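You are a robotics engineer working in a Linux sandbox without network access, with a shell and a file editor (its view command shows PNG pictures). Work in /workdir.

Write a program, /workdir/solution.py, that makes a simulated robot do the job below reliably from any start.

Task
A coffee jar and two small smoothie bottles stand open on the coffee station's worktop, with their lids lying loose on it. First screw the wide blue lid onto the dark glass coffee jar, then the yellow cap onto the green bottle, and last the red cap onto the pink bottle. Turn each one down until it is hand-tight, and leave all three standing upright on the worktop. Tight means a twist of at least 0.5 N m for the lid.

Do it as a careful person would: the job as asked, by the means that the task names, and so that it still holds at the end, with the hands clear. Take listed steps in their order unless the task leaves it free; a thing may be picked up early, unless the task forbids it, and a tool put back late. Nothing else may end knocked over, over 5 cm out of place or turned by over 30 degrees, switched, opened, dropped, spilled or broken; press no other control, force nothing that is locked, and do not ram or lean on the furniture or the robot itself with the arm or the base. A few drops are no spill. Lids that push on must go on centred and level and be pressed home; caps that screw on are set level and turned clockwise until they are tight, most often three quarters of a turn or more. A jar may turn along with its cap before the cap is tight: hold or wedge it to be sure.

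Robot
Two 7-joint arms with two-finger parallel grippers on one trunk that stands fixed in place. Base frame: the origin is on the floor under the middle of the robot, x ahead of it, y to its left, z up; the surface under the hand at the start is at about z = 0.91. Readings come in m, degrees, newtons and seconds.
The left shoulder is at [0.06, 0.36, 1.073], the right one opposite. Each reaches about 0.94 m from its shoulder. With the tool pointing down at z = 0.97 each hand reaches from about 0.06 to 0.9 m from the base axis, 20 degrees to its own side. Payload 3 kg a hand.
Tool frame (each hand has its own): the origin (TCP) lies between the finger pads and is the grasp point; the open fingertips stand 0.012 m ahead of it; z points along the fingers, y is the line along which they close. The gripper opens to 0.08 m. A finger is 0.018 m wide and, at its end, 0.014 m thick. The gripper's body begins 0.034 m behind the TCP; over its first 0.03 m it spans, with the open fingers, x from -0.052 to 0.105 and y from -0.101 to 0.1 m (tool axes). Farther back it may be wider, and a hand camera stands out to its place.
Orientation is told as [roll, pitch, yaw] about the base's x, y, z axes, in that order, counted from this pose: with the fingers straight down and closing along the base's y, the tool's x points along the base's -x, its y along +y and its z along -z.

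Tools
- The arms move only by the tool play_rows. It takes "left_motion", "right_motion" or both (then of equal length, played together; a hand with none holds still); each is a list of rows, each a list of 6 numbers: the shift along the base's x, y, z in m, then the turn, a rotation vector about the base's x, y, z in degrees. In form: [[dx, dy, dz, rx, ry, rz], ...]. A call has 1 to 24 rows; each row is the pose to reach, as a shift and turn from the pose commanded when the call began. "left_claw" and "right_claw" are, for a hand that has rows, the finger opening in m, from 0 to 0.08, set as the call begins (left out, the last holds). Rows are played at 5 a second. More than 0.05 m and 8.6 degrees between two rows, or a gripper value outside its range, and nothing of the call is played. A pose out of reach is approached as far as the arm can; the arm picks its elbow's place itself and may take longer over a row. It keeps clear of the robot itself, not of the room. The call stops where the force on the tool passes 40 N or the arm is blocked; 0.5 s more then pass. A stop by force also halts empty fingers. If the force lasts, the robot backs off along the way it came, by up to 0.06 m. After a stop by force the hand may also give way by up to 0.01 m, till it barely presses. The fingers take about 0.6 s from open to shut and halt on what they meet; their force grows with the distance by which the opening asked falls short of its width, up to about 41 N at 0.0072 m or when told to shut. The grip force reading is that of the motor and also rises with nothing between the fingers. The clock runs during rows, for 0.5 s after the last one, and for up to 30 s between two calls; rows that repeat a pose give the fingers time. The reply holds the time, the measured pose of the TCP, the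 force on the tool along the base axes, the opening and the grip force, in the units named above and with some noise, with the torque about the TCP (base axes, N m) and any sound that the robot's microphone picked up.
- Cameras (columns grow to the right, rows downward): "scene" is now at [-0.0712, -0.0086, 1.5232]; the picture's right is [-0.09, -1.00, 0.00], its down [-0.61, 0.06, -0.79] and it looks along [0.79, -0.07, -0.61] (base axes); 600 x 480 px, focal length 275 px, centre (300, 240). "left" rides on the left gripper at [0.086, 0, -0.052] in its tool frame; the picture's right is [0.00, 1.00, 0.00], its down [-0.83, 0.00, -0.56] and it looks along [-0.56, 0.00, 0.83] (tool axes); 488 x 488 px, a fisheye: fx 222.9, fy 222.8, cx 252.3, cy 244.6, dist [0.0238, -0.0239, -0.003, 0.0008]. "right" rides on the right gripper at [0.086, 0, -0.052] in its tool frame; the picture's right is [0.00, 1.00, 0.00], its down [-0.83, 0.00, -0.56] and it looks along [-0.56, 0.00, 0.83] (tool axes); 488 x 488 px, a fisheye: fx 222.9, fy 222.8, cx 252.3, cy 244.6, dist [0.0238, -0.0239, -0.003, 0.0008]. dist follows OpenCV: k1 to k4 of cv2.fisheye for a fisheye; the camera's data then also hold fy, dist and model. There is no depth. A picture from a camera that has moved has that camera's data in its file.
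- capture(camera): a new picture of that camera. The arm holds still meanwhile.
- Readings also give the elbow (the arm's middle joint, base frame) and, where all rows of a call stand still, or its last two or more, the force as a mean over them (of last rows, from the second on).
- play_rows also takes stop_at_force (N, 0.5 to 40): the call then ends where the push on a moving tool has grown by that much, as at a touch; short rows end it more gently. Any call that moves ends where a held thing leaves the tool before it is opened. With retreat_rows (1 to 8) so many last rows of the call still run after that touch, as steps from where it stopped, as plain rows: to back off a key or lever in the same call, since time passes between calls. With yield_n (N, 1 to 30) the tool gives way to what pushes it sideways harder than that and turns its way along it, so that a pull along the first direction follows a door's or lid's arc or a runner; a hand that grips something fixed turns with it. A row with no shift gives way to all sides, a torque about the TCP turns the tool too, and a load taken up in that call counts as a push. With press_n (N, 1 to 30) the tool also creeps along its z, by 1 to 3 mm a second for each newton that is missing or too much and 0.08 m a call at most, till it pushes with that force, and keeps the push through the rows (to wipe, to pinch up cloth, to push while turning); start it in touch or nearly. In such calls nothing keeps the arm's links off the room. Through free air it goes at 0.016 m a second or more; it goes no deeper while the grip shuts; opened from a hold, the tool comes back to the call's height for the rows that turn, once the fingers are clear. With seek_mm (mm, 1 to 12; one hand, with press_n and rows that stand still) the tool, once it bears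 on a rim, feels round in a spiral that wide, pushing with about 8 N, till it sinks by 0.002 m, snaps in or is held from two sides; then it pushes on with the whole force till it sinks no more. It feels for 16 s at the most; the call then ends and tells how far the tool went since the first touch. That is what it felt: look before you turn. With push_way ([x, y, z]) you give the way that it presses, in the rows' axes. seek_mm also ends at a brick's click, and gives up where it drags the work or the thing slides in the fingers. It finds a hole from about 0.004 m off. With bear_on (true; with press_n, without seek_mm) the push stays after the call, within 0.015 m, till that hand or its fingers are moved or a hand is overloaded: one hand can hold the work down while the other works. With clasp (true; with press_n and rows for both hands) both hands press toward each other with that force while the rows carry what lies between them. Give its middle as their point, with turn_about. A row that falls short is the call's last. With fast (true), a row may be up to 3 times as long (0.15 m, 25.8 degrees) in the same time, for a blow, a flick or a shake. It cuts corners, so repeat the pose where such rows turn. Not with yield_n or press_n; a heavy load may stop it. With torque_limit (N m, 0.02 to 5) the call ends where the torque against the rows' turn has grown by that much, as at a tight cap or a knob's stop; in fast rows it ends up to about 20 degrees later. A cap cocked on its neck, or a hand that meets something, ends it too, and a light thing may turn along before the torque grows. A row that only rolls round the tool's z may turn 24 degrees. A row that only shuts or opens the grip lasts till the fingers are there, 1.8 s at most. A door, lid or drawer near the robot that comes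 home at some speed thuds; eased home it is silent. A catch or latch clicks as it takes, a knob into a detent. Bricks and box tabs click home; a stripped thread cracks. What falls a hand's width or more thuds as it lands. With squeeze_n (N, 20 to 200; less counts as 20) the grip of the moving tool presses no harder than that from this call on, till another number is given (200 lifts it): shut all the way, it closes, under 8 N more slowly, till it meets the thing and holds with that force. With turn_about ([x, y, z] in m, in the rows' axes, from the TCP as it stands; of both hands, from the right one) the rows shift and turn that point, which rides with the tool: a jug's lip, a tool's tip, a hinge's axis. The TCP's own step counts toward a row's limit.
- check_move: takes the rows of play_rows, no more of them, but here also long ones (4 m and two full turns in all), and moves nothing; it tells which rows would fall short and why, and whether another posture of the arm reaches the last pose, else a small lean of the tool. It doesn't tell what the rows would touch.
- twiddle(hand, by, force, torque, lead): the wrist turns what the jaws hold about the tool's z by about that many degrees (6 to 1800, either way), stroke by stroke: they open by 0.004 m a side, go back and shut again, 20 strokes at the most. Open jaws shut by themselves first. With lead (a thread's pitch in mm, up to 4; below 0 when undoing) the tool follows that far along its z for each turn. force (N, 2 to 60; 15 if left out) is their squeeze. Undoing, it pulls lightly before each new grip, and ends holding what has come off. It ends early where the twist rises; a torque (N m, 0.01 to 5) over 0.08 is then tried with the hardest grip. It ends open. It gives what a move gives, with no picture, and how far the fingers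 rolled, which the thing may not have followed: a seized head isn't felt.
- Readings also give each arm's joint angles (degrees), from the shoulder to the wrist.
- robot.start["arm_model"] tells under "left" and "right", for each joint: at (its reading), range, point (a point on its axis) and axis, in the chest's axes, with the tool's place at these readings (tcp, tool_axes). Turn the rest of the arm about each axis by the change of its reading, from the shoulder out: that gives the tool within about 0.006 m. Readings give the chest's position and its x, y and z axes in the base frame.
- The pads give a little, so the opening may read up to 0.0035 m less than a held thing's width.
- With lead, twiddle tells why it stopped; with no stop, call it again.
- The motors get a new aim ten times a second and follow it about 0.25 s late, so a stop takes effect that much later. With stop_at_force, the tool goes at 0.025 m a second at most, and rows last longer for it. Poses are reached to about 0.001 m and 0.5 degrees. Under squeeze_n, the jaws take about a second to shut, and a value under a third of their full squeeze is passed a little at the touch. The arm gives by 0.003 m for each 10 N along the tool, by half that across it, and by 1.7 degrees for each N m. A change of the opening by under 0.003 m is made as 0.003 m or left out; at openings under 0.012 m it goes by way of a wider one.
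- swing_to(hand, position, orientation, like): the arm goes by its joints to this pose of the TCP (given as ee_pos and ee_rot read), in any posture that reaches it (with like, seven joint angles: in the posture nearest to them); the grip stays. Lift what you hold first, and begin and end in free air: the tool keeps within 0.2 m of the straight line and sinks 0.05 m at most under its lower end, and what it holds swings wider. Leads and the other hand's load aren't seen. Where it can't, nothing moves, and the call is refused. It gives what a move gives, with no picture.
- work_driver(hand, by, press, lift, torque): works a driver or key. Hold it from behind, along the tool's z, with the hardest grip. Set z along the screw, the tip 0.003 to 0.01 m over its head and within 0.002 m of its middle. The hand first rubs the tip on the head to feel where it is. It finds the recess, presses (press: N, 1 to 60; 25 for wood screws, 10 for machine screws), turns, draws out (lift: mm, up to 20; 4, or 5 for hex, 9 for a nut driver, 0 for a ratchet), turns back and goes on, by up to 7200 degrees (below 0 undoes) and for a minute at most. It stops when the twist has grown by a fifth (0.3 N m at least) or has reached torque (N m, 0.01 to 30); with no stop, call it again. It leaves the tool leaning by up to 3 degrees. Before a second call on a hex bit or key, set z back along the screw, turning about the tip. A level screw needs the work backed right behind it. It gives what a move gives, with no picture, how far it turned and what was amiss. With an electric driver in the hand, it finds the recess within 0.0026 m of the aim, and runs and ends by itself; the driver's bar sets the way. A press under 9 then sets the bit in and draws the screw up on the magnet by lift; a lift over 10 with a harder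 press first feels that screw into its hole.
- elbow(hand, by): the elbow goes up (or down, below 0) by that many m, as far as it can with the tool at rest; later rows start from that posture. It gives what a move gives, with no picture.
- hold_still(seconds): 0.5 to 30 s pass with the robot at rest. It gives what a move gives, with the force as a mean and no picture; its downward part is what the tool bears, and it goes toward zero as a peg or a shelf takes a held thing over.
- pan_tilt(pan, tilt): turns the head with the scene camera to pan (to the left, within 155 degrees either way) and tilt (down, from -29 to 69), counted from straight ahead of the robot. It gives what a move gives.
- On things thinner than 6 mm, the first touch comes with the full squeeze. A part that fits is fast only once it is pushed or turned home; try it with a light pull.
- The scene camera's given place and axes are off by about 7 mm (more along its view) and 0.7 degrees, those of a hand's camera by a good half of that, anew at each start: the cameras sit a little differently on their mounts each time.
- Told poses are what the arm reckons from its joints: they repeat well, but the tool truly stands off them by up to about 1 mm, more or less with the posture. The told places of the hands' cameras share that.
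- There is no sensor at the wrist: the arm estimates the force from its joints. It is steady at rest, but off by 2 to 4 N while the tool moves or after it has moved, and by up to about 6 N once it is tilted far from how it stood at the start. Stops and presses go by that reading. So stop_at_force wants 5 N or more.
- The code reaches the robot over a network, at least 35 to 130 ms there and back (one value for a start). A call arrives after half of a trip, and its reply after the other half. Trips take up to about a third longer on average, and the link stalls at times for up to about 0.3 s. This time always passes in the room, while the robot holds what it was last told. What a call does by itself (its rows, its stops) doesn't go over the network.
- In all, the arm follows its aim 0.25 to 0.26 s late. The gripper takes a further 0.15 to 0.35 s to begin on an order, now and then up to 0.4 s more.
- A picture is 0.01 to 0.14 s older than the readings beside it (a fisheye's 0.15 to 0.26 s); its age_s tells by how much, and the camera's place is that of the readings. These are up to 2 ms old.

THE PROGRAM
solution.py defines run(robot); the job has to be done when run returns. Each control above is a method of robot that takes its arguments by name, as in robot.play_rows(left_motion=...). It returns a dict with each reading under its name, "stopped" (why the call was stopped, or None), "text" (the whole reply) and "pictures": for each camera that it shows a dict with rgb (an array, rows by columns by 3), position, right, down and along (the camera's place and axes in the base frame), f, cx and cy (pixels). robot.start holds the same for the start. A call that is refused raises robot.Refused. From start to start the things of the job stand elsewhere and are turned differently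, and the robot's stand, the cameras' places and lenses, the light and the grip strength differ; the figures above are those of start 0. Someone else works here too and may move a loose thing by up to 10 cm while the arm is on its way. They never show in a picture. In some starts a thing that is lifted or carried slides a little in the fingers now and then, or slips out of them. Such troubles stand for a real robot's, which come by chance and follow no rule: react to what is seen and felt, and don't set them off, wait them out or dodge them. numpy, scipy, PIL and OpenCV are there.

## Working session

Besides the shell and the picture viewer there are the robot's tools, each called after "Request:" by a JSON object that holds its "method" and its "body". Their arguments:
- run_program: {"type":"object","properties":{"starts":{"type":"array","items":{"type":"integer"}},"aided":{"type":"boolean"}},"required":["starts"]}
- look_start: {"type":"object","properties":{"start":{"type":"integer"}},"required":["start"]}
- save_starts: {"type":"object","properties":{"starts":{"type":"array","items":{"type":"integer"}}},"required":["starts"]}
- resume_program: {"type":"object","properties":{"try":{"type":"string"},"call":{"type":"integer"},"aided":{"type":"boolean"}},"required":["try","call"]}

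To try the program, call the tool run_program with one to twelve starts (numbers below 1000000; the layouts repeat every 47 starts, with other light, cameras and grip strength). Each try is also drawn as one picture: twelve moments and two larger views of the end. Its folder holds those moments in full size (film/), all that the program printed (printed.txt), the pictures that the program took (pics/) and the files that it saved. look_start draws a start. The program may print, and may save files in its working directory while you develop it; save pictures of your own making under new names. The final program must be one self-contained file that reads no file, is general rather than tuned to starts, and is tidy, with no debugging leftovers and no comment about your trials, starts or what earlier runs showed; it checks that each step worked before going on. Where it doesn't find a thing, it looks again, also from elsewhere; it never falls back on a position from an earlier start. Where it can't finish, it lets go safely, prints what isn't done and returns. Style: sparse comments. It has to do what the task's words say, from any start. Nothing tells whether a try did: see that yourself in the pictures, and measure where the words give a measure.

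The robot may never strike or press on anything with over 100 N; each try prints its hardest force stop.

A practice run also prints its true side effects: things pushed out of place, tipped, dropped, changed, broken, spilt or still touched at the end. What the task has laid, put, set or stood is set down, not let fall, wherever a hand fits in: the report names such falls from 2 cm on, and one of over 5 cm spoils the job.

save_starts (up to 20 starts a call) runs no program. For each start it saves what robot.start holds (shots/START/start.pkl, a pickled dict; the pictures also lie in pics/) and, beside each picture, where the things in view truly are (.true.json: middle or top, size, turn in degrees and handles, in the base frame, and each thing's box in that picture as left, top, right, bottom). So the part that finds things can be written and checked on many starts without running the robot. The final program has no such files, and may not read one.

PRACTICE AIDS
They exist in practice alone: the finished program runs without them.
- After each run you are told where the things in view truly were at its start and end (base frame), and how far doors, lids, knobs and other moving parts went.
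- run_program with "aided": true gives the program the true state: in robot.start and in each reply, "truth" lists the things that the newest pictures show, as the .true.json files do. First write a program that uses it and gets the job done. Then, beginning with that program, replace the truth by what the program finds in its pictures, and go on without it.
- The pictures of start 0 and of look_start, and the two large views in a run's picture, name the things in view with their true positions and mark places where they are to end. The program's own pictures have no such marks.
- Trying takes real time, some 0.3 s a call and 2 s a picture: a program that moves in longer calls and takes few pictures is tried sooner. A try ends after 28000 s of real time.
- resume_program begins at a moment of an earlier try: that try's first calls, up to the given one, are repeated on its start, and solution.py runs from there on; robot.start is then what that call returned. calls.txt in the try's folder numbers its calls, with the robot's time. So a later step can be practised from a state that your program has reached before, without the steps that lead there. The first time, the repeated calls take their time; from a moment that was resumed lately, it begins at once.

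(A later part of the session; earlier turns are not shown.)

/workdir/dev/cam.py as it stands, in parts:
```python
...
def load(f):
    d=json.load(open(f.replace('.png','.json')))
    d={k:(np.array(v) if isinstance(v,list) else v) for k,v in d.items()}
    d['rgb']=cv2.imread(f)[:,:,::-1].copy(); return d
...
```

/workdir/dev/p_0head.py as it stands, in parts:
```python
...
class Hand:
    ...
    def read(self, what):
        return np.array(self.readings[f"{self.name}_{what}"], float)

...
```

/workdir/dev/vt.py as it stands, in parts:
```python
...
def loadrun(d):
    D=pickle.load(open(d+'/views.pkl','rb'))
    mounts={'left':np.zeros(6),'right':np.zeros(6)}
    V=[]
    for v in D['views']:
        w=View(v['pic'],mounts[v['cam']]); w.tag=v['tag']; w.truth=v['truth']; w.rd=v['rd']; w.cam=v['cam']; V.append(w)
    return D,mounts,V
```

```bash
cd /workdir; ls dev runs; cat dev/p_0head.py
```

```text
dev:
base.py
cam.py
e1.py
e2.py
e3.py
e4.py
e5.py
e6.py
ikt.py
lay.py
log.py
m.png
m2.png
mont.py
mont2.py
p_0head.py
p_1view.py
plan.py
show.py
t1.py
vt.py

runs:
004_start3
005_start30
006_start30
007_start30
008_start25
009_start25
009_start30
010_start1
010_start14
010_start17
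010_start2
010_start28
010_start29
010_start3
010_start9
"""Screws the lid onto the coffee jar and the caps onto the two smoothie bottles.

Each vessel is brought to a clear spot near the worktop's front edge. There one hand holds it
from the side while the other sets the cap on and turns it until the holding hand feels the twist.
"""
from collections import namedtuple

import cv2
import numpy as np
from scipy.optimize import least_squares
from scipy.spatial.transform import Rotation

TOOL_DOWN = np.diag([-1.0, 1.0, -1.0])
UP = np.array([0.0, 0.0, 1.0])
SIDE = {"left": 1, "right": -1}
OPEN = 0.08


class Setback(Exception):
    """A step did not work; the job goes on from a fresh look."""


def turn(vector):
    return cv2.Rodrigues(np.radians(np.asarray(vector, float)))[0]


def turn_between(start, end):
    return np.degrees(Rotation.from_matrix(end @ start.T).as_rotvec())


def downward(yaw, lean=0.0):
    """Fingers down; with lean they point that far away from the camera's side."""
    return turn([0, 0, yaw]) @ turn([0, -lean, 0]) @ TOOL_DOWN


def level(heading):
    """Fingers level along the heading, camera on top."""
    return downward(heading, 90) @ turn([0, 0, 180])


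def unit(degrees):
    return np.array([np.cos(np.radians(degrees)), np.sin(np.radians(degrees))])


def norm(vectors):
    return np.linalg.norm(vectors, axis=-1)


class Chain:
    """Kinematics of one arm."""

    def __init__(self, start, name):
        model = start["arm_model"][name]
        chest = np.array(start["chest axes"], float).T
        origin = np.array(start["chest position"], float)
        self.zero = np.array(model["at"], float)
        self.limits = np.array(model["range"], float)
        self.points = np.array(model["point"]) @ chest.T + origin
        self.axes = np.array(model["axis"]) @ chest.T
        self.axes /= norm(self.axes)[:, None]
        self.tcp = chest @ model["tcp"] + origin
        self.tool = chest @ np.array(model["tool_axes"]).T
        self.shoulder = self.points[0]

    def forward(self, joints):
        rot, shift, points, axes = np.eye(3), np.zeros(3), [], []
        for point, axis, angle in zip(self.points, self.axes, joints - self.zero):
            point, axis = rot @ point + shift, rot @ axis
            step = turn(axis * angle)
            rot, shift = step @ rot, step @ (shift - point) + point
            points.append(point)
            axes.append(axis)
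        return rot @ self.tcp + shift, rot @ self.tool, np.array(points), np.array(axes)

    def inverse(self, pos, rot, seed, margin=8):
        joints = np.array(seed, float)
        for _ in range(80):
            tcp, tool, points, axes = self.forward(joints)
            error = np.r_[pos - tcp, 0.3 * cv2.Rodrigues(rot @ tool.T)[0].ravel()]
            if norm(error) < 5e-4:
                return joints
            jac = np.vstack([np.cross(axes, tcp - points).T, 0.3 * axes.T])
            step = np.degrees(jac.T @ np.linalg.solve(jac @ jac.T + 4e-4 * np.eye(6), error))
            joints = np.clip(joints + step * min(1, 15 / np.abs(step).max()),
                             self.limits[:, 0] + margin, self.limits[:, 1] - margin)
        return None

    def slack(self, pos, rot):
        """How much farther the arm could stretch with the tool at this pose."""
        to_flange = pos - 0.207 * rot[:, 2] - self.shoulder
        along = to_flange @ rot[:, 2]
        across = np.sqrt(max(to_flange @ to_flange - along ** 2, 0))
        return 0.718 - np.hypot(along, across - 0.088)


class Hand:
    """One arm with its gripper; the readings are shared by both."""

    def __init__(self, robot, readings, name):
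        self.robot, self.readings, self.name = robot, readings, name
        self.side = SIDE[name]
        self.chain = Chain(robot.start, name)

    def read(self, what):
        return np.array(self.readings[f"{self.name}_{what}"], float)

    @property
    def pos(self):
        return self.read("ee_pos")

    @property
    def rot(self):
        return Rotation.from_euler("xyz", self.read("ee_rot"), degrees=True).as_matrix() @ TOOL_DOWN

    @property
    def width(self):
        return float(self.read("gripper_width"))

    def play(self, rows, claw=None, **options):
        options[f"{self.name}_motion"] = np.asarray(rows, float).tolist()
        if claw is not None:
            options[f"{self.name}_claw"] = float(claw)
        self.readings.update(self.robot.play_rows(**options))
        return self.readings["stopped"]

    def follow(self, poses, step=0.035, claw=None, **options):
        """Goes through the poses on straight lines; returns why it was stopped, if it was."""
        rows, (pos, rot) = [], (self.pos, self.rot)
        for goal, attitude in poses:
            twist = turn_between(rot, attitude)
            count = max(1, int(np.ceil(max(norm(goal - pos) / step, norm(twist) / 7.5))))
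            rows += [(pos + (goal - pos) * k / count, turn(twist * k / count) @ rot) for k in range(1, count + 1)]
            pos, rot = goal, attitude
        for part in np.array_split(np.arange(len(rows)), int(np.ceil(len(rows) / 22))):
            pos, rot = self.pos, self.rot
            stopped = self.play([np.r_[rows[k][0] - pos, turn_between(rot, rows[k][1])] for k in part], claw, **options)
            if stopped:
                return stopped
            if not options and (norm(rows[part[-1]][0] - self.pos) > 0.008
                                or norm(turn_between(self.rot, rows[part[-1]][1])) > 4):
                return "the arm fell short"
        return None

    def go(self, pos, rot=None, **options):
        return self.follow([(np.asarray(pos, float), self.rot if rot is None else rot)], **options)
```

```bash
cd /workdir/dev; cat p_1view.py; cat vt.py t1.py e6.py lay.py show.py log.py
```

```text
CELL = 0.002
GRID_X, GRID_Y = np.meshgrid(np.arange(0.36, 1.1, CELL), np.arange(-0.6, 0.6, CELL), indexing="ij")
GRID = np.dstack([GRID_X, GRID_Y])
CORNER = GRID[0, 0]


def blur(image, sigma):
    return cv2.GaussianBlur(np.asarray(image, np.float32), (0, 0), sigma)


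def pick(image, column, row, outside=0.0):
    """Samples an image at fractional pixels, given in arrays of any shape."""
    flat = [np.asarray(a, np.float32).reshape(-1, a.shape[-1]) for a in (column, row)]
    values = cv2.remap(image, *flat, cv2.INTER_LINEAR, borderMode=cv2.BORDER_CONSTANT, borderValue=outside)
    return values.reshape(column.shape + image.shape[2:])


def on_map(layer, xy, outside=0.0):
    cells = (np.atleast_2d(xy) - CORNER) / CELL
    return pick(np.asarray(layer, np.float32), cells[..., 1], cells[..., 0], outside)


def at_height(xy, z):
    return np.concatenate([xy, np.broadcast_to(z, xy.shape[:-1])[..., None]], axis=-1)


def likeness(a, b, sigma=2.6):
    """Local correlation of two grain images."""
    return blur(a * b, sigma) / np.sqrt((blur(a * a, sigma) + 4e-4) * (blur(b * b, sigma) + 4e-4))


class View:
    """A picture of a hand camera. The mount holds that camera's six corrections."""

    def __init__(self, picture, mount):
        self.data, self.mount = picture, mount
        self.rgb = np.asarray(picture["rgb"], np.float32)
        self.told = np.array([picture["right"], picture["down"], picture["along"]], float)
        self.lens = np.array([picture["f"], picture["fy"]], float)
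        self.centre = np.array([picture["cx"], picture["cy"]], float)
        rows, columns = np.indices(self.rgb.shape[:2])
        self.clear = (np.hypot(columns - self.centre[0], rows - self.centre[1]) < 0.485 * len(rows)).astype(np.float32)

    def pose(self, mount=None):
        mount = self.mount if mount is None else mount
        return self.data["position"] + mount[3:] @ self.told, turn(mount[:3]) @ self.told

    @property
    def eye(self):
        return self.pose()[0]

    def bend(self, angle):
        return angle * np.polyval([*self.data["dist"][::-1], 1], angle * angle)

    def pixels(self, points):
        eye, axes = self.pose()
        local = (points - eye) @ axes.T
        radius = np.hypot(local[..., 0], local[..., 1]) + 1e-9
        angle = np.arctan2(radius, local[..., 2])
        scale = np.where(angle < 1.4, self.bend(angle), angle) / radius
        return (self.centre[0] + self.lens[0] * scale * local[..., 0],
                self.centre[1] + self.lens[1] * scale * local[..., 1])

    def sample(self, image, points):
        return pick(image, *self.pixels(points))

    def mask_out(self, points):
        """Hides the convex body spanned by the points."""
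        corners = np.column_stack(self.pixels(points))
        cv2.fillConvexPoly(self.clear, cv2.convexHull(np.round(corners).astype(np.int32)), 0.0)

    def grain(self, top):
        """The picture laid onto the worktop's plane: its fine texture, and where that counts."""
        points = at_height(GRID, top)
        columns, rows = self.pixels(points)
        grey = blur(self.rgb.mean(axis=2), float(np.clip(0.16 / (self.eye[2] - top), 0.5, 1.5)))
        grey = np.log(pick(grey, columns, rows) + 8)
        reach = norm(points - self.eye)
        valid = (pick(self.clear, columns, rows) > 0.99) & (reach ** 2 < 1.25 * (self.eye[2] - top))
        weight = valid.astype(np.float32)
        fine = blur(grey * weight, 0.9) / (blur(weight, 0.9) + 1e-6) - blur(grey * weight, 2.8) / (blur(weight, 2.8) + 1e-6)
        return np.clip(fine, -0.25, 0.25) * weight, valid


def match_patches(a, b, search):
    """Map places of the patches of a, and where each is found in b."""
    half, pairs = 10, []
    both = cv2.erode((a[1] & b[1]).astype(np.uint8), np.ones((2 * half + 1,) * 2, np.uint8))
    edge = half + search
    for i in range(edge, len(both) - edge, 18):
        for j in edge + 18 * np.flatnonzero(both[i, edge:-edge:18]):
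            patch = a[0][i - half:i + half + 1, j - half:j + half + 1]
            if cv2.cornerMinEigenVal(patch, 15)[half, half] < 1e-4:
                continue
            fit = cv2.matchTemplate(b[0][i - edge:i + edge + 1, j - edge:j + edge + 1], patch, cv2.TM_CCOEFF_NORMED)
            _, best, _, (v, u) = cv2.minMaxLoc(fit)
            if best > 0.7 and 0 < u < 2 * search and 0 < v < 2 * search:
                lines = fit[u - 1:u + 2, v], fit[u, v - 1:v + 2]
                fine = [0.5 * (low - high) / (low + high - 2 * mid - 1e-9) for low, mid, high in lines]
                pairs.append([GRID[i, j], GRID[i, j] + CELL * (np.array([u, v]) - search + fine)])
    return np.array(pairs).reshape(-1, 2, 2)


def calibrate(views, mounts, top):
    """Corrects the mounts in place so that all views agree on the worktop; returns its height."""
    guess = top
    owner = [next(k for k, mount in enumerate(mounts) if mount is view.mount) for view in views]
    for search, scale in ((10, 0.003), (3, 0.0008)):
        grains = [view.grain(top) for view in views]
        rays, seen_by = [], []
        for a in range(len(views)):
            for b in range(a):
                pairs = at_height(match_patches(grains[a], grains[b], search), top)
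                local = [(pairs[:, k] - views[n].eye) @ views[n].pose()[1].T for k, n in enumerate((a, b))]
                rays.append(np.stack(local, axis=1))
                seen_by.append(np.tile([a, b], (len(pairs), 1)))
        rays, seen_by = np.concatenate(rays), np.concatenate(seen_by)
        if len(rays) < 100:
            raise Setback("the pictures show too little of the worktop")

        def misfit(x):
            poses = [view.pose(x[6 * k:6 * k + 6]) for view, k in zip(views, owner)]
            eyes, axes = (np.array(part)[seen_by] for part in zip(*poses))
            ways = np.einsum("nki,nkij->nkj", rays, axes)
            hits = eyes[..., :2] + ways[..., :2] * ((x[12] - eyes[..., 2]) / ways[..., 2])[..., None]
            prior = np.r_[x[:12] / np.tile([1.0] * 3 + [0.01] * 3, 2), (x[12] - guess) / 0.004]
            return np.r_[(hits[:, 0] - hits[:, 1]).ravel() / scale, prior]

        x = least_squares(misfit, np.r_[mounts[0], mounts[1], top], loss="cauchy",
                          x_scale=([1.0] * 3 + [0.005] * 3) * 2 + [0.005], max_nfev=25).x
        mounts[0][:], mounts[1][:], top = x[:6], x[6:12], x[12]
    calibrate.res = misfit(x)[:-13] * scale
    return top
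import sys,pickle,time,glob
exec(open('/workdir/dev/p_0head.py').read()); exec(open('/workdir/dev/p_1view.py').read())
np.set_printoptions(precision=4,suppress=True,linewidth=200)
def loadrun(d):
    D=pickle.load(open(d+'/views.pkl','rb'))
    mounts={'left':np.zeros(6),'right':np.zeros(6)}
    V=[]
    for v in D['views']:
        w=View(v['pic'],mounts[v['cam']]); w.tag=v['tag']; w.truth=v['truth']; w.rd=v['rd']; w.cam=v['cam']; V.append(w)
    return D,mounts,V
exec(open('/workdir/dev/vt.py').read())
for d in sorted(glob.glob('/workdir/runs/010_*')):
    D,mounts,V=loadrun(d)
    S=[v for v in V if v.tag in('start','survey')]
    t=time.time(); top=calibrate(S,list(mounts.values()),0.91)
    r=np.abs(calibrate.res)
    print(d[-7:],'%.4f'%top,mounts['left'],mounts['right'],len(r)//2,'med %.2f mm'%(np.median(r)*1000),'%.1fs'%(time.time()-t))

def run(robot):
    rd = dict(robot.start)
    H = {n: Hand(robot, rd, n) for n in SIDE}
    views = []
    def keep(n, pic, truth, tag):
        views.append(dict(cam=n, pic=pic, truth=truth, tag=tag, rd={k: v for k, v in rd.items() if k not in ('pictures', 'arm_model', 'truth')}))
    def snap(n, tag):
        r = robot.capture(camera=n); keep(n, r['pictures'][n], r.get('truth'), tag); return r
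    for n in SIDE: keep(n, robot.start['pictures'][n], robot.start.get('truth'), 'start')
    P = [(0.64, 0.33, 1.23, -70, 0), (0.69, 0.17, 1.21, -100, 0), (0.66, 0.07, 1.19, 25, 0), (0.50, 0.06, 1.20, 0, 15), (0.54, 0.26, 1.24, -10, -20)]
    def pose(h, p): return np.array([p[0], h.side * p[1], p[2]]), downward(h.side * p[3], p[4])
    for h in H.values():
        print(h.go([0.45, h.side * 0.45, 1.25], downward(0)))
    for h in H.values():
        for p in P:
            s = h.go(*pose(h, p)); snap(h.name, 'survey')
            if s: print(h.name, p, s)
        h.go([0.45, h.side * 0.45, 1.25], downward(0))
    T = {}
    for v in views:
        for t in v['truth']:
            if t['name'] in ('lid', 'coffee jar', 'smoothie bottle'): T[tuple(t['centre'])] = t
    print(len(T), sorted(T))
    for c, t in sorted(T.items(), key=lambda kv: kv[0][1]):
        h = H['left' if c[1] > 0.0 else 'right']
        o = H['right' if c[1] > 0.0 else 'left']
        if abs(o.pos[1]) < 0.44: o.follow([(np.array([0.55, o.pos[1], 1.2]), downward(0)), (np.array([0.45, o.side * 0.45, 1.25]), downward(0))])
        lean = 0 if t['name'] == 'lid' else 20
        p = np.array([c[0], c[1], 1.115]); R = downward(0, lean)
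        while h.chain.slack(p, R) < 0.01 and lean < 45: lean += 5; R = downward(0, lean)
        s = h.follow([(np.array([min(h.pos[0], 0.58), h.pos[1], 1.17]), R), (np.array([min(c[0], 0.58), c[1], 1.17]), R), (p + [-0.03, 0, 0.04], R)])
        r = snap(h.name, 'far ' + t['name'])
        s = h.go(p, R)
        r = snap(h.name, 'near ' + t['name'])
        now = {tuple(t['centre']) for t in r['truth'] if t['name'] in ('lid', 'coffee jar', 'smoothie bottle')}
        if s or now - set(T): print(t['name'], c, s, 'NEW', now - set(T))
    pickle.dump(dict(views=views, start={k: v for k, v in robot.start.items() if k != 'pictures'}), open('views.pkl', 'wb'))
import json,pickle,glob
import numpy as np
def things(s):
    d={}
    for c in ['scene','left','right']:
        for t in json.load(open(f'shots/{s}/pics/000_{c}.true.json'))['things']:
            d[(t['name'],tuple(t['centre']))]=t
    return list(d.values())
if __name__=='__main__':
  for s in range(60):
    T=things(s)
    st=pickle.load(open(f'shots/{s}/start.pkl','rb'))
    o=f'{s:2d} '
    for n in ['coffee jar','smoothie bottle','lid']:
        for t in sorted([t for t in T if t['name']==n],key=lambda t:-t['size'][0]):
            o+=f"{n[0]}({t['centre'][0]:.3f},{t['centre'][1]:+.3f}|{t['size'][0]*1000:.0f}x{t['size'][2]*1000:.0f}) "
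    print(o, t['foot_top_z'][0], st['left_ee_pos'],st['right_ee_pos'])
import sys,cv2,numpy as np
# usage: show.py out scale ncols gamma files...
out,sc,nc,g=sys.argv[1],float(sys.argv[2]),int(sys.argv[3]),float(sys.argv[4])
ims=[]
for f in sys.argv[5:]:
    crop=None
    if ':' in f: f,c=f.split(':'); crop=list(map(int,c.split(',')))
    im=cv2.imread(f)
    if crop: im=im[crop[1]:crop[3],crop[0]:crop[2]]
    im=(255*(im/255.)**g).astype(np.uint8)
    im=cv2.resize(im,None,fx=sc,fy=sc,interpolation=cv2.INTER_CUBIC if sc>1 else cv2.INTER_AREA)
    cv2.putText(im,f.split('/')[-1][:-4],(3,14),0,0.45,(0,255,255),1)
    ims.append(im)
H=max(i.shape[0] for i in ims);W=max(i.shape[1] for i in ims)
ims=[cv2.copyMakeBorder(i,0,H-i.shape[0],0,W-i.shape[1],0) for i in ims]
while len(ims)%nc: ims.append(ims[0]*0)
cv2.imwrite(out,np.vstack([np.hstack(ims[i:i+nc]) for i in range(0,len(ims),nc)]))

import pickle, warnings
warnings.simplefilter('ignore')
```

```bash
cd /workdir; python dev/lay.py | head -47 | cut -c1-215; cat shots/0/pics/000_scene.true.json | python -c "
import json,sys
d=json.load(sys.stdin)
print([k for k in d])
for t in d['things']: print(t)"
```

```text
 0 c(0.717,-0.237|80x163) s(0.553,+0.037|56x148) s(0.656,+0.107|56x148) l(0.590,-0.220|66x26) l(0.580,+0.100|41x15) l(0.580,-0.090|41x15)  0.91 [0.5575, 0.1541, 1.2418] [0.6307, -0.2774, 1.2751]
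 1 c(0.833,-0.283|80x163) s(0.719,-0.060|56x148) s(0.787,+0.030|56x148) l(0.690,-0.270|66x26) l(0.680,-0.140|41x15) l(0.680,+0.050|41x15)  0.91 [0.4766, 0.0889, 1.272] [0.5076, -0.317, 1.2054]
 2 c(0.815,-0.285|80x163) s(0.718,-0.205|56x148) s(0.771,+0.105|56x148) l(0.640,-0.270|66x26) l(0.630,+0.050|41x15) l(0.630,-0.140|41x15)  0.91 [0.589, 0.1261, 1.2352] [0.5528, -0.3309, 1.3088]
 3 c(0.735,-0.150|80x163) s(0.662,-0.002|56x148) s(0.721,+0.133|56x148) l(0.590,-0.220|66x26) l(0.580,+0.100|41x15) l(0.580,-0.090|41x15)  0.91 [0.555, 0.2211, 1.2679] [0.6227, -0.3122, 1.2754]
 4 c(0.749,-0.292|80x163) s(0.680,-0.047|56x148) s(0.799,+0.071|56x148) l(0.640,-0.270|66x26) l(0.630,-0.140|41x15) l(0.630,+0.050|41x15)  0.91 [0.5475, 0.1621, 1.2969] [0.5452, -0.3317, 1.2306]
 5 c(0.686,-0.226|80x163) s(0.616,-0.037|56x148) s(0.698,+0.113|56x148) l(0.590,-0.270|66x26) l(0.580,-0.140|41x15) l(0.580,+0.050|41x15)  0.91 [0.4724, 0.1119, 1.3123] [0.4801, -0.2863, 1.2895]
 6 c(0.735,-0.074|80x163) s(0.670,+0.036|56x148) s(0.778,+0.188|56x148) l(0.640,-0.170|66x26) l(0.630,-0.040|41x15) l(0.630,+0.150|41x15)  0.91 [0.5918, 0.3184, 1.2609] [0.6385, -0.1745, 1.2192]
 7 c(0.792,-0.131|80x163) s(0.715,-0.034|56x148) s(0.737,+0.103|56x148) l(0.640,-0.170|66x26) l(0.630,+0.150|41x15) l(0.630,-0.040|41x15)  0.91 [0.5619, 0.1829, 1.2653] [0.5158, -0.203, 1.2291]
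 8 c(0.773,-0.153|80x163) s(0.648,+0.003|56x148) s(0.719,+0.161|56x148) l(0.590,-0.220|66x26) l(0.580,+0.100|41x15)  0.91 [0.6272, 0.2408, 1.2051] [0.6097, -0.3402, 1.2466]
 9 c(0.793,-0.112|80x163) s(0.664,+0.034|56x148) s(0.749,+0.178|56x148) l(0.590,-0.220|66x26) l(0.580,+0.100|41x15)  0.91 [0.6291, 0.2609, 1.2321] [0.543, -0.2804, 1.2896]
10 c(0.804,-0.107|80x163) s(0.785,+0.050|56x148) s(0.834,+0.162|56x148) l(0.690,-0.220|66x26) l(0.680,+0.100|41x15) l(0.680,-0.090|41x15)  0.91 [0.6116, 0.231, 1.2786] [0.5097, -0.2633, 1.2481]
11 c(0.809,-0.131|80x163) s(0.631,+0.034|56x148) s(0.761,+0.212|56x148) l(0.640,-0.170|66x26) l(0.630,-0.040|41x15) l(0.630,+0.150|41x15)  0.91 [0.4977, 0.1684, 1.2908] [0.6346, -0.2397, 1.2434]
12 c(0.765,-0.123|80x163) s(0.648,+0.075|56x148) s(0.723,+0.202|56x148) l(0.640,-0.170|66x26) l(0.630,-0.040|41x15) l(0.630,+0.150|41x15)  0.91 [0.515, 0.2206, 1.2726] [0.5311, -0.1963, 1.2368]
13 c(0.741,-0.086|80x163) s(0.669,+0.020|56x148) s(0.710,+0.159|56x148) l(0.640,-0.220|66x26) l(0.630,-0.090|41x15) l(0.630,+0.100|41x15)  0.91 [0.4956, 0.2261, 1.275] [0.5983, -0.2123, 1.2647]
14 c(0.808,-0.305|80x163) s(0.712,-0.022|56x148) s(0.841,+0.077|56x148) l(0.690,-0.270|66x26) l(0.680,-0.140|41x15) l(0.680,+0.050|41x15)  0.91 [0.4591, 0.157, 1.2948] [0.4275, -0.3008, 1.2407]
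15 c(0.826,-0.211|80x163) s(0.602,-0.075|56x148) s(0.774,+0.074|56x148) l(0.640,-0.270|66x26) l(0.630,+0.050|41x15) l(0.630,-0.140|41x15)  0.91 [0.5272, 0.1905, 1.2452] [0.4584, -0.296, 1.2567]
16 c(0.765,-0.177|80x163) s(0.702,-0.001|56x148) s(0.727,+0.107|56x148) l(0.640,-0.270|66x26) l(0.630,-0.140|41x15) l(0.630,+0.050|41x15)  0.91 [0.4525, 0.1761, 1.2777] [0.5744, -0.3725, 1.2474]
17 c(0.727,-0.177|80x163) s(0.735,-0.071|56x148) s(0.804,+0.304|56x148) l(0.640,-0.270|66x26) l(0.630,-0.140|41x15) l(0.630,+0.050|41x15)  0.91 [0.5777, 0.2829, 1.275] [0.6128, -0.3371, 1.2985]
18 c(0.853,-0.214|80x163) s(0.686,-0.004|56x148) s(0.755,+0.116|56x148) l(0.690,-0.220|66x26) l(0.680,+0.100|41x15) l(0.680,-0.090|41x15)  0.91 [0.5251, 0.2333, 1.2101] [0.5383, -0.2286, 1.2147]
19 c(0.796,-0.243|80x163) s(0.656,-0.037|56x148) s(0.755,+0.129|56x148) l(0.640,-0.270|66x26) l(0.630,+0.050|41x15) l(0.630,-0.140|41x15)  0.91 [0.5865, 0.2389, 1.2276] [0.4806, -0.2815, 1.2761]
20 c(0.860,-0.185|80x163) s(0.719,+0.017|56x148) s(0.842,+0.175|56x148) l(0.690,-0.220|66x26) l(0.680,-0.090|41x15) l(0.680,+0.100|41x15)  0.91 [0.5125, 0.1844, 1.2693] [0.5305, -0.2632, 1.2206]
21 c(0.767,-0.175|80x163) s(0.602,+0.000|56x148) s(0.736,+0.115|56x148) l(0.640,-0.220|66x26) l(0.630,-0.090|41x15) l(0.630,+0.100|41x15)  0.91 [0.6076, 0.2318, 1.269] [0.643, -0.2405, 1.2169]
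22 c(0.696,-0.142|80x163) s(0.596,+0.016|56x148) s(0.749,+0.152|56x148) l(0.590,-0.220|66x26) l(0.580,-0.090|41x15) l(0.580,+0.100|41x15)  0.91 [0.4369, 0.2107, 1.3122] [0.5447, -0.254, 1.2492]
23 c(0.695,-0.188|80x163) s(0.590,-0.048|56x148) s(0.749,+0.239|56x148) l(0.590,-0.270|66x26) l(0.580,+0.050|41x15) l(0.580,-0.140|41x15)  0.91 [0.5498, 0.1363, 1.2181] [0.5209, -0.3147, 1.2598]
24 c(0.765,-0.232|80x163) s(0.645,-0.108|56x148) s(0.661,+0.030|56x148) l(0.590,-0.220|66x26) l(0.580,+0.100|41x15) l(0.580,-0.090|41x15)  0.91 [0.557, 0.124, 1.2931] [0.4517, -0.3067, 1.2777]
25 c(0.803,-0.128|80x163) s(0.620,+0.050|56x148) s(0.725,+0.199|56x148) l(0.640,-0.170|66x26) l(0.630,+0.150|41x15) l(0.630,-0.040|41x15)  0.91 [0.6052, 0.2242, 1.2249] [0.5956, -0.1856, 1.2174]
26 c(0.818,-0.161|80x163) s(0.761,+0.010|56x148) s(0.791,+0.168|56x148) l(0.690,-0.220|66x26) l(0.680,+0.100|41x15) l(0.680,-0.090|41x15)  0.91 [0.5253, 0.1891, 1.2567] [0.529, -0.2554, 1.2872]
27 c(0.816,-0.213|80x163) s(0.708,-0.002|56x148) s(0.745,+0.124|56x148) l(0.640,-0.270|66x26) l(0.630,-0.140|41x15) l(0.630,+0.050|41x15)  0.91 [0.4552, 0.1678, 1.2817] [0.5124, -0.2941, 1.2177]
28 c(0.731,-0.147|80x163) s(0.677,-0.270|56x148) s(0.696,+0.069|56x148) l(0.590,-0.220|66x26) l(0.580,+0.100|41x15) l(0.580,-0.090|41x15)  0.91 [0.5389, 0.0958, 1.2514] [0.5728, -0.3949, 1.2331]
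29 c(0.647,+0.048|80x163) s(0.554,+0.077|56x148) s(0.691,+0.226|56x148) l(0.590,-0.170|66x26) l(0.580,+0.150|41x15) l(0.580,-0.040|41x15)  0.91 [0.5939, 0.3087, 1.2565] [0.5657, -0.2024, 1.2812]
30 c(0.681,-0.106|80x163) s(0.652,+0.076|56x148) s(0.677,+0.213|56x148) l(0.590,-0.170|66x26) l(0.580,+0.150|41x15) l(0.580,-0.040|41x15)  0.91 [0.4591, 0.27, 1.2211] [0.4646, -0.1381, 1.2607]
31 c(0.744,-0.279|80x163) s(0.649,-0.041|56x148) s(0.741,+0.075|56x148) l(0.640,-0.270|66x26) l(0.630,+0.050|41x15) l(0.630,-0.140|41x15)  0.91 [0.5347, 0.1061, 1.2073] [0.518, -0.2676, 1.2533]
32 c(0.768,-0.117|80x163) s(0.643,-0.010|56x148) s(0.743,+0.061|56x148) l(0.640,-0.220|66x26) l(0.630,+0.100|41x15) l(0.630,-0.090|41x15)  0.91 [0.5789, 0.2593, 1.2345] [0.4782, -0.244, 1.2466]
33 c(0.828,-0.267|80x163) s(0.713,-0.053|56x148) s(0.735,+0.058|56x148) l(0.640,-0.220|66x26) l(0.630,+0.100|41x15)  0.91 [0.6316, 0.251, 1.2108] [0.528, -0.2822, 1.2967]
34 c(0.762,-0.147|80x163) s(0.618,+0.003|56x148) s(0.769,+0.174|56x148) l(0.640,-0.220|66x26) l(0.630,+0.100|41x15) l(0.630,-0.090|41x15)  0.91 [0.6063, 0.3065, 1.2815] [0.577, -0.2769, 1.3017]
35 c(0.728,-0.142|80x163) s(0.623,-0.051|56x148) s(0.668,+0.121|56x148) l(0.640,-0.270|66x26) l(0.630,+0.050|41x15) l(0.630,-0.140|41x15)  0.91 [0.5859, 0.1334, 1.2045] [0.5356, -0.3288, 1.2363]
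36 c(0.793,-0.190|80x163) s(0.714,+0.035|56x148) s(0.819,+0.182|56x148) l(0.690,-0.170|66x26) l(0.680,+0.150|41x15) l(0.680,-0.040|41x15)  0.91 [0.5984, 0.2395, 1.222] [0.4493, -0.1839, 1.292]
37 c(0.771,-0.115|80x163) s(0.581,+0.063|56x148) s(0.688,+0.229|56x148) l(0.590,-0.170|66x26) l(0.580,+0.150|41x15) l(0.580,-0.040|41x15)  0.91 [0.5482, 0.2114, 1.261] [0.4731, -0.2205, 1.2541]
38 c(0.777,-0.181|80x163) s(0.742,-0.050|56x148) s(0.777,+0.210|56x148) l(0.640,-0.170|66x26) l(0.630,+0.150|41x15) l(0.630,-0.040|41x15)  0.91 [0.5177, 0.2513, 1.2712] [0.608, -0.3272, 1.2503]
39 c(0.818,-0.231|80x163) s(0.791,-0.081|56x148) s(0.827,+0.150|56x148) l(0.690,-0.220|66x26) l(0.680,-0.090|41x15) l(0.680,+0.100|41x15)  0.91 [0.4542, 0.1685, 1.2972] [0.5701, -0.3334, 1.256]
40 c(0.693,-0.217|80x163) s(0.603,-0.057|56x148) s(0.687,-0.004|56x148) l(0.590,-0.270|66x26) l(0.580,-0.140|41x15) l(0.580,+0.050|41x15)  0.91 [0.4954, 0.1411, 1.2824] [0.5199, -0.3525, 1.2213]
41 c(0.761,-0.224|80x163) s(0.666,-0.102|56x148) s(0.737,+0.113|56x148) l(0.590,-0.270|66x26) l(0.580,+0.050|41x15) l(0.580,-0.140|41x15)  0.91 [0.5849, 0.1153, 1.2387] [0.4946, -0.2458, 1.252]
42 c(0.746,-0.159|80x163) s(0.600,-0.041|56x148) s(0.782,+0.125|56x148) l(0.640,-0.270|66x26) l(0.630,-0.140|41x15) l(0.630,+0.050|41x15)  0.91 [0.5658, 0.2313, 1.2874] [0.6006, -0.2812, 1.2328]
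43 c(0.786,-0.227|80x163) s(0.609,+0.030|56x148) s(0.782,+0.114|56x148) l(0.640,-0.220|66x26) l(0.630,-0.090|41x15) l(0.630,+0.100|41x15)  0.91 [0.6267, 0.2219, 1.2597] [0.6234, -0.2474, 1.2363]
44 c(0.779,-0.151|80x163) s(0.713,-0.008|56x148) s(0.793,+0.145|56x148) l(0.640,-0.220|66x26) l(0.630,+0.100|41x15) l(0.630,-0.090|41x15)  0.91 [0.5785, 0.1818, 1.2347] [0.5181, -0.2353, 1.2099]
45 c(0.761,-0.222|80x163) s(0.674,-0.048|56x148) s(0.796,+0.083|56x148) l(0.640,-0.270|66x26) l(0.630,-0.140|41x15) l(0.630,+0.050|41x15)  0.91 [0.6263, 0.2087, 1.2737] [0.4773, -0.2132, 1.2054]
46 c(0.779,-0.220|80x163) s(0.666,-0.067|56x148) s(0.822,+0.105|56x148) l(0.690,-0.270|66x26) l(0.680,+0.050|41x15)  0.91 [0.5265, 0.1337, 1.283] [0.4646, -0.2783, 1.3094]
['time_s', 'things']
{'name': 'coffee jar', 'centre': [0.717, -0.237, 0.991], 'size': [0.08, 0.08, 0.163], 'yaw': -89.0, 'tilt': 0, 'foot_top_z': [0.91, 1.073], 'box': [331, 197, 357, 246]}
{'name': 'smoothie bottle', 'centre': [0.553, 0.037, 0.984], 'size': [0.056, 0.056, 0.148], 'yaw': 180.0, 'tilt': 0, 'foot_top_z': [0.91, 1.058], 'box': [256, 235, 276, 281]}
{'name': 'smoothie bottle', 'centre': [0.656, 0.107, 0.984], 'size': [0.056, 0.056, 0.148], 'yaw': 156.0, 'tilt': 0, 'foot_top_z': [0.91, 1.058], 'box': [236, 217, 255, 260]}
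{'name': 'lid', 'centre': [0.58, 0.1, 0.917], 'size': [0.041, 0.041, 0.015], 'yaw': 90.0, 'tilt': 0, 'foot_top_z': [0.91, 0.925], 'box': [241, 263, 254, 275]}
{'name': 'pod coffee brewer lid', 'centre': [0.866, 0.245, 1.156], 'handles': [[0.806, 0.245, 1.156]], 'moves': 'turns', 'axis': [0.0, 1.0, 0.0], 'pivot': [0.916, 0.245, 1.152], 'now': -0.0, 'shut_open': [0.0, 100.0], 'box': [203, 167, 214, 173]}
{'name': 'lid', 'centre': [0.59, -0.22, 0.923], 'size': [0.066, 0.065, 0.026], 'yaw': 90.0, 'tilt': 0, 'foot_top_z': [0.91, 0.936], 'box': [335, 251, 355, 270]}
{'name': 'slice of bread', 'centre': [0.625, 0.311, 0.923], 'corners': [[0.582, 0.35, 0.923], [0.592, 0.262, 0.923], [0.675, 0.277, 0.925], [0.666, 0.354, 0.923]], 'top_z': 0.932, 'box': [166, 249, 199, 274]}
{'name': 'side plate', 'centre': [0.625, 0.31, 0.92], 'size': [0.16, 0.158, 0.02], 'yaw': 90.0, 'tilt': 0, 'foot_top_z': [0.91, 0.93], 'box': [157, 245, 209, 278]}
{'name': 'sugar bowl lid', 'centre': [0.785, 0.025, 0.986], 'size': [0.078, 0.078, 0.036], 'yaw': 90.0, 'tilt': 0, 'foot_top_z': [0.968, 1.004], 'handles': [[0.785, 0.025, 1.0]], 'box': [259, 211, 281, 224]}
{'name': 'kettle lid', 'centre': [0.937, -0.115, 1.125], 'handles': [[0.936, -0.099, 1.148]], 'moves': 'turns', 'axis': [1.0, 0.0, 0.0], 'pivot': [0.936, -0.173, 1.125], 'now': -0.0, 'shut_open': [0.0, 82.0], 'box': [292, 155, 321, 169]}
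{'name': 'sugar bowl', 'centre': [0.785, 0.025, 0.942], 'size': [0.089, 0.089, 0.065], 'yaw': 90.0, 'tilt': 0, 'foot_top_z': [0.91, 0.975], 'box': [259, 219, 283, 237]}
{'name': 'kettle switch', 'centre': [0.84, -0.167, 0.948], 'handles': [[0.835, -0.17, 0.952]], 'moves': 'turns', 'axis': [0.5, -0.87, 0.0], 'pivot': [0.873, -0.148, 0.948], 'now': 0.0, 'shut_open': [0.0, 14.0], 'box': [313, 210, 324, 217]}
{'name': 'lid', 'centre': [0.58, -0.09, 0.917], 'size': [0.041, 0.041, 0.015], 'yaw': 90.0, 'tilt': 0, 'foot_top_z': [0.91, 0.925], 'box': [300, 260, 313, 272]}
{'name': 'pod coffee brewer brew button', 'centre': [0.966, 0.205, 1.147], 'handles': [[0.966, 0.205, 1.15]], 'moves': 'slides', 'axis': [0.0, 0.0, -1.0], 'now': -0.0, 'shut_open': [0.0, 0.003]}
{'name': 'coffee pod', 'centre': [0.64, 0.43, 0.928], 'size': [0.042, 0.042, 0.036], 'yaw': -90.0, 'tilt': 0, 'foot_top_z': [0.91, 0.946], 'box': [138, 251, 155, 267]}
{'name': 'kettle', 'centre': [0.936, -0.143, 1.024], 'size': [0.219, 0.156, 0.196], 'yaw': -90.0, 'tilt': 0, 'foot_top_z': [0.926, 1.122], 'handles': [[0.936, -0.237, 1.039]], 'box': [283, 160, 337, 217]}
```

View /workdir/start0/pics/000_scene.png

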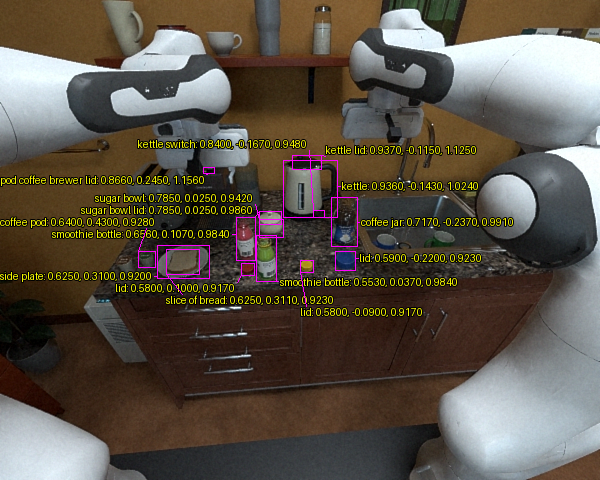

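```bash
cd /workdir/dev; cat > t2.py <<'E'
exec(open('/workdir/dev/vt.py').read())
ims=[]
for s in (1,3,9,17):
    D,mounts,V=loadrun(f'/workdir/runs/010_start{s}')
    for v in V:
        if v.tag=='near coffee jar' or (v.tag=='near smoothie bottle' and not any(t[0]==(s,'b') for t in ims)):
            ims.append(((s,'b' if 'bottle' in v.tag else 'j'),v.rgb[60:400,75:425]))
ims.sort(key=lambda t:t[0][1])
a=[(255*(i[1]/255)**0.7).astype(np.uint8)[...,::-1] for i in ims]
cv2.imwrite('m.png',np.vstack([np.hstack(a[:4]),np.hstack(a[4:8])]))
E
python t2.py
```

```text
(no output)
```

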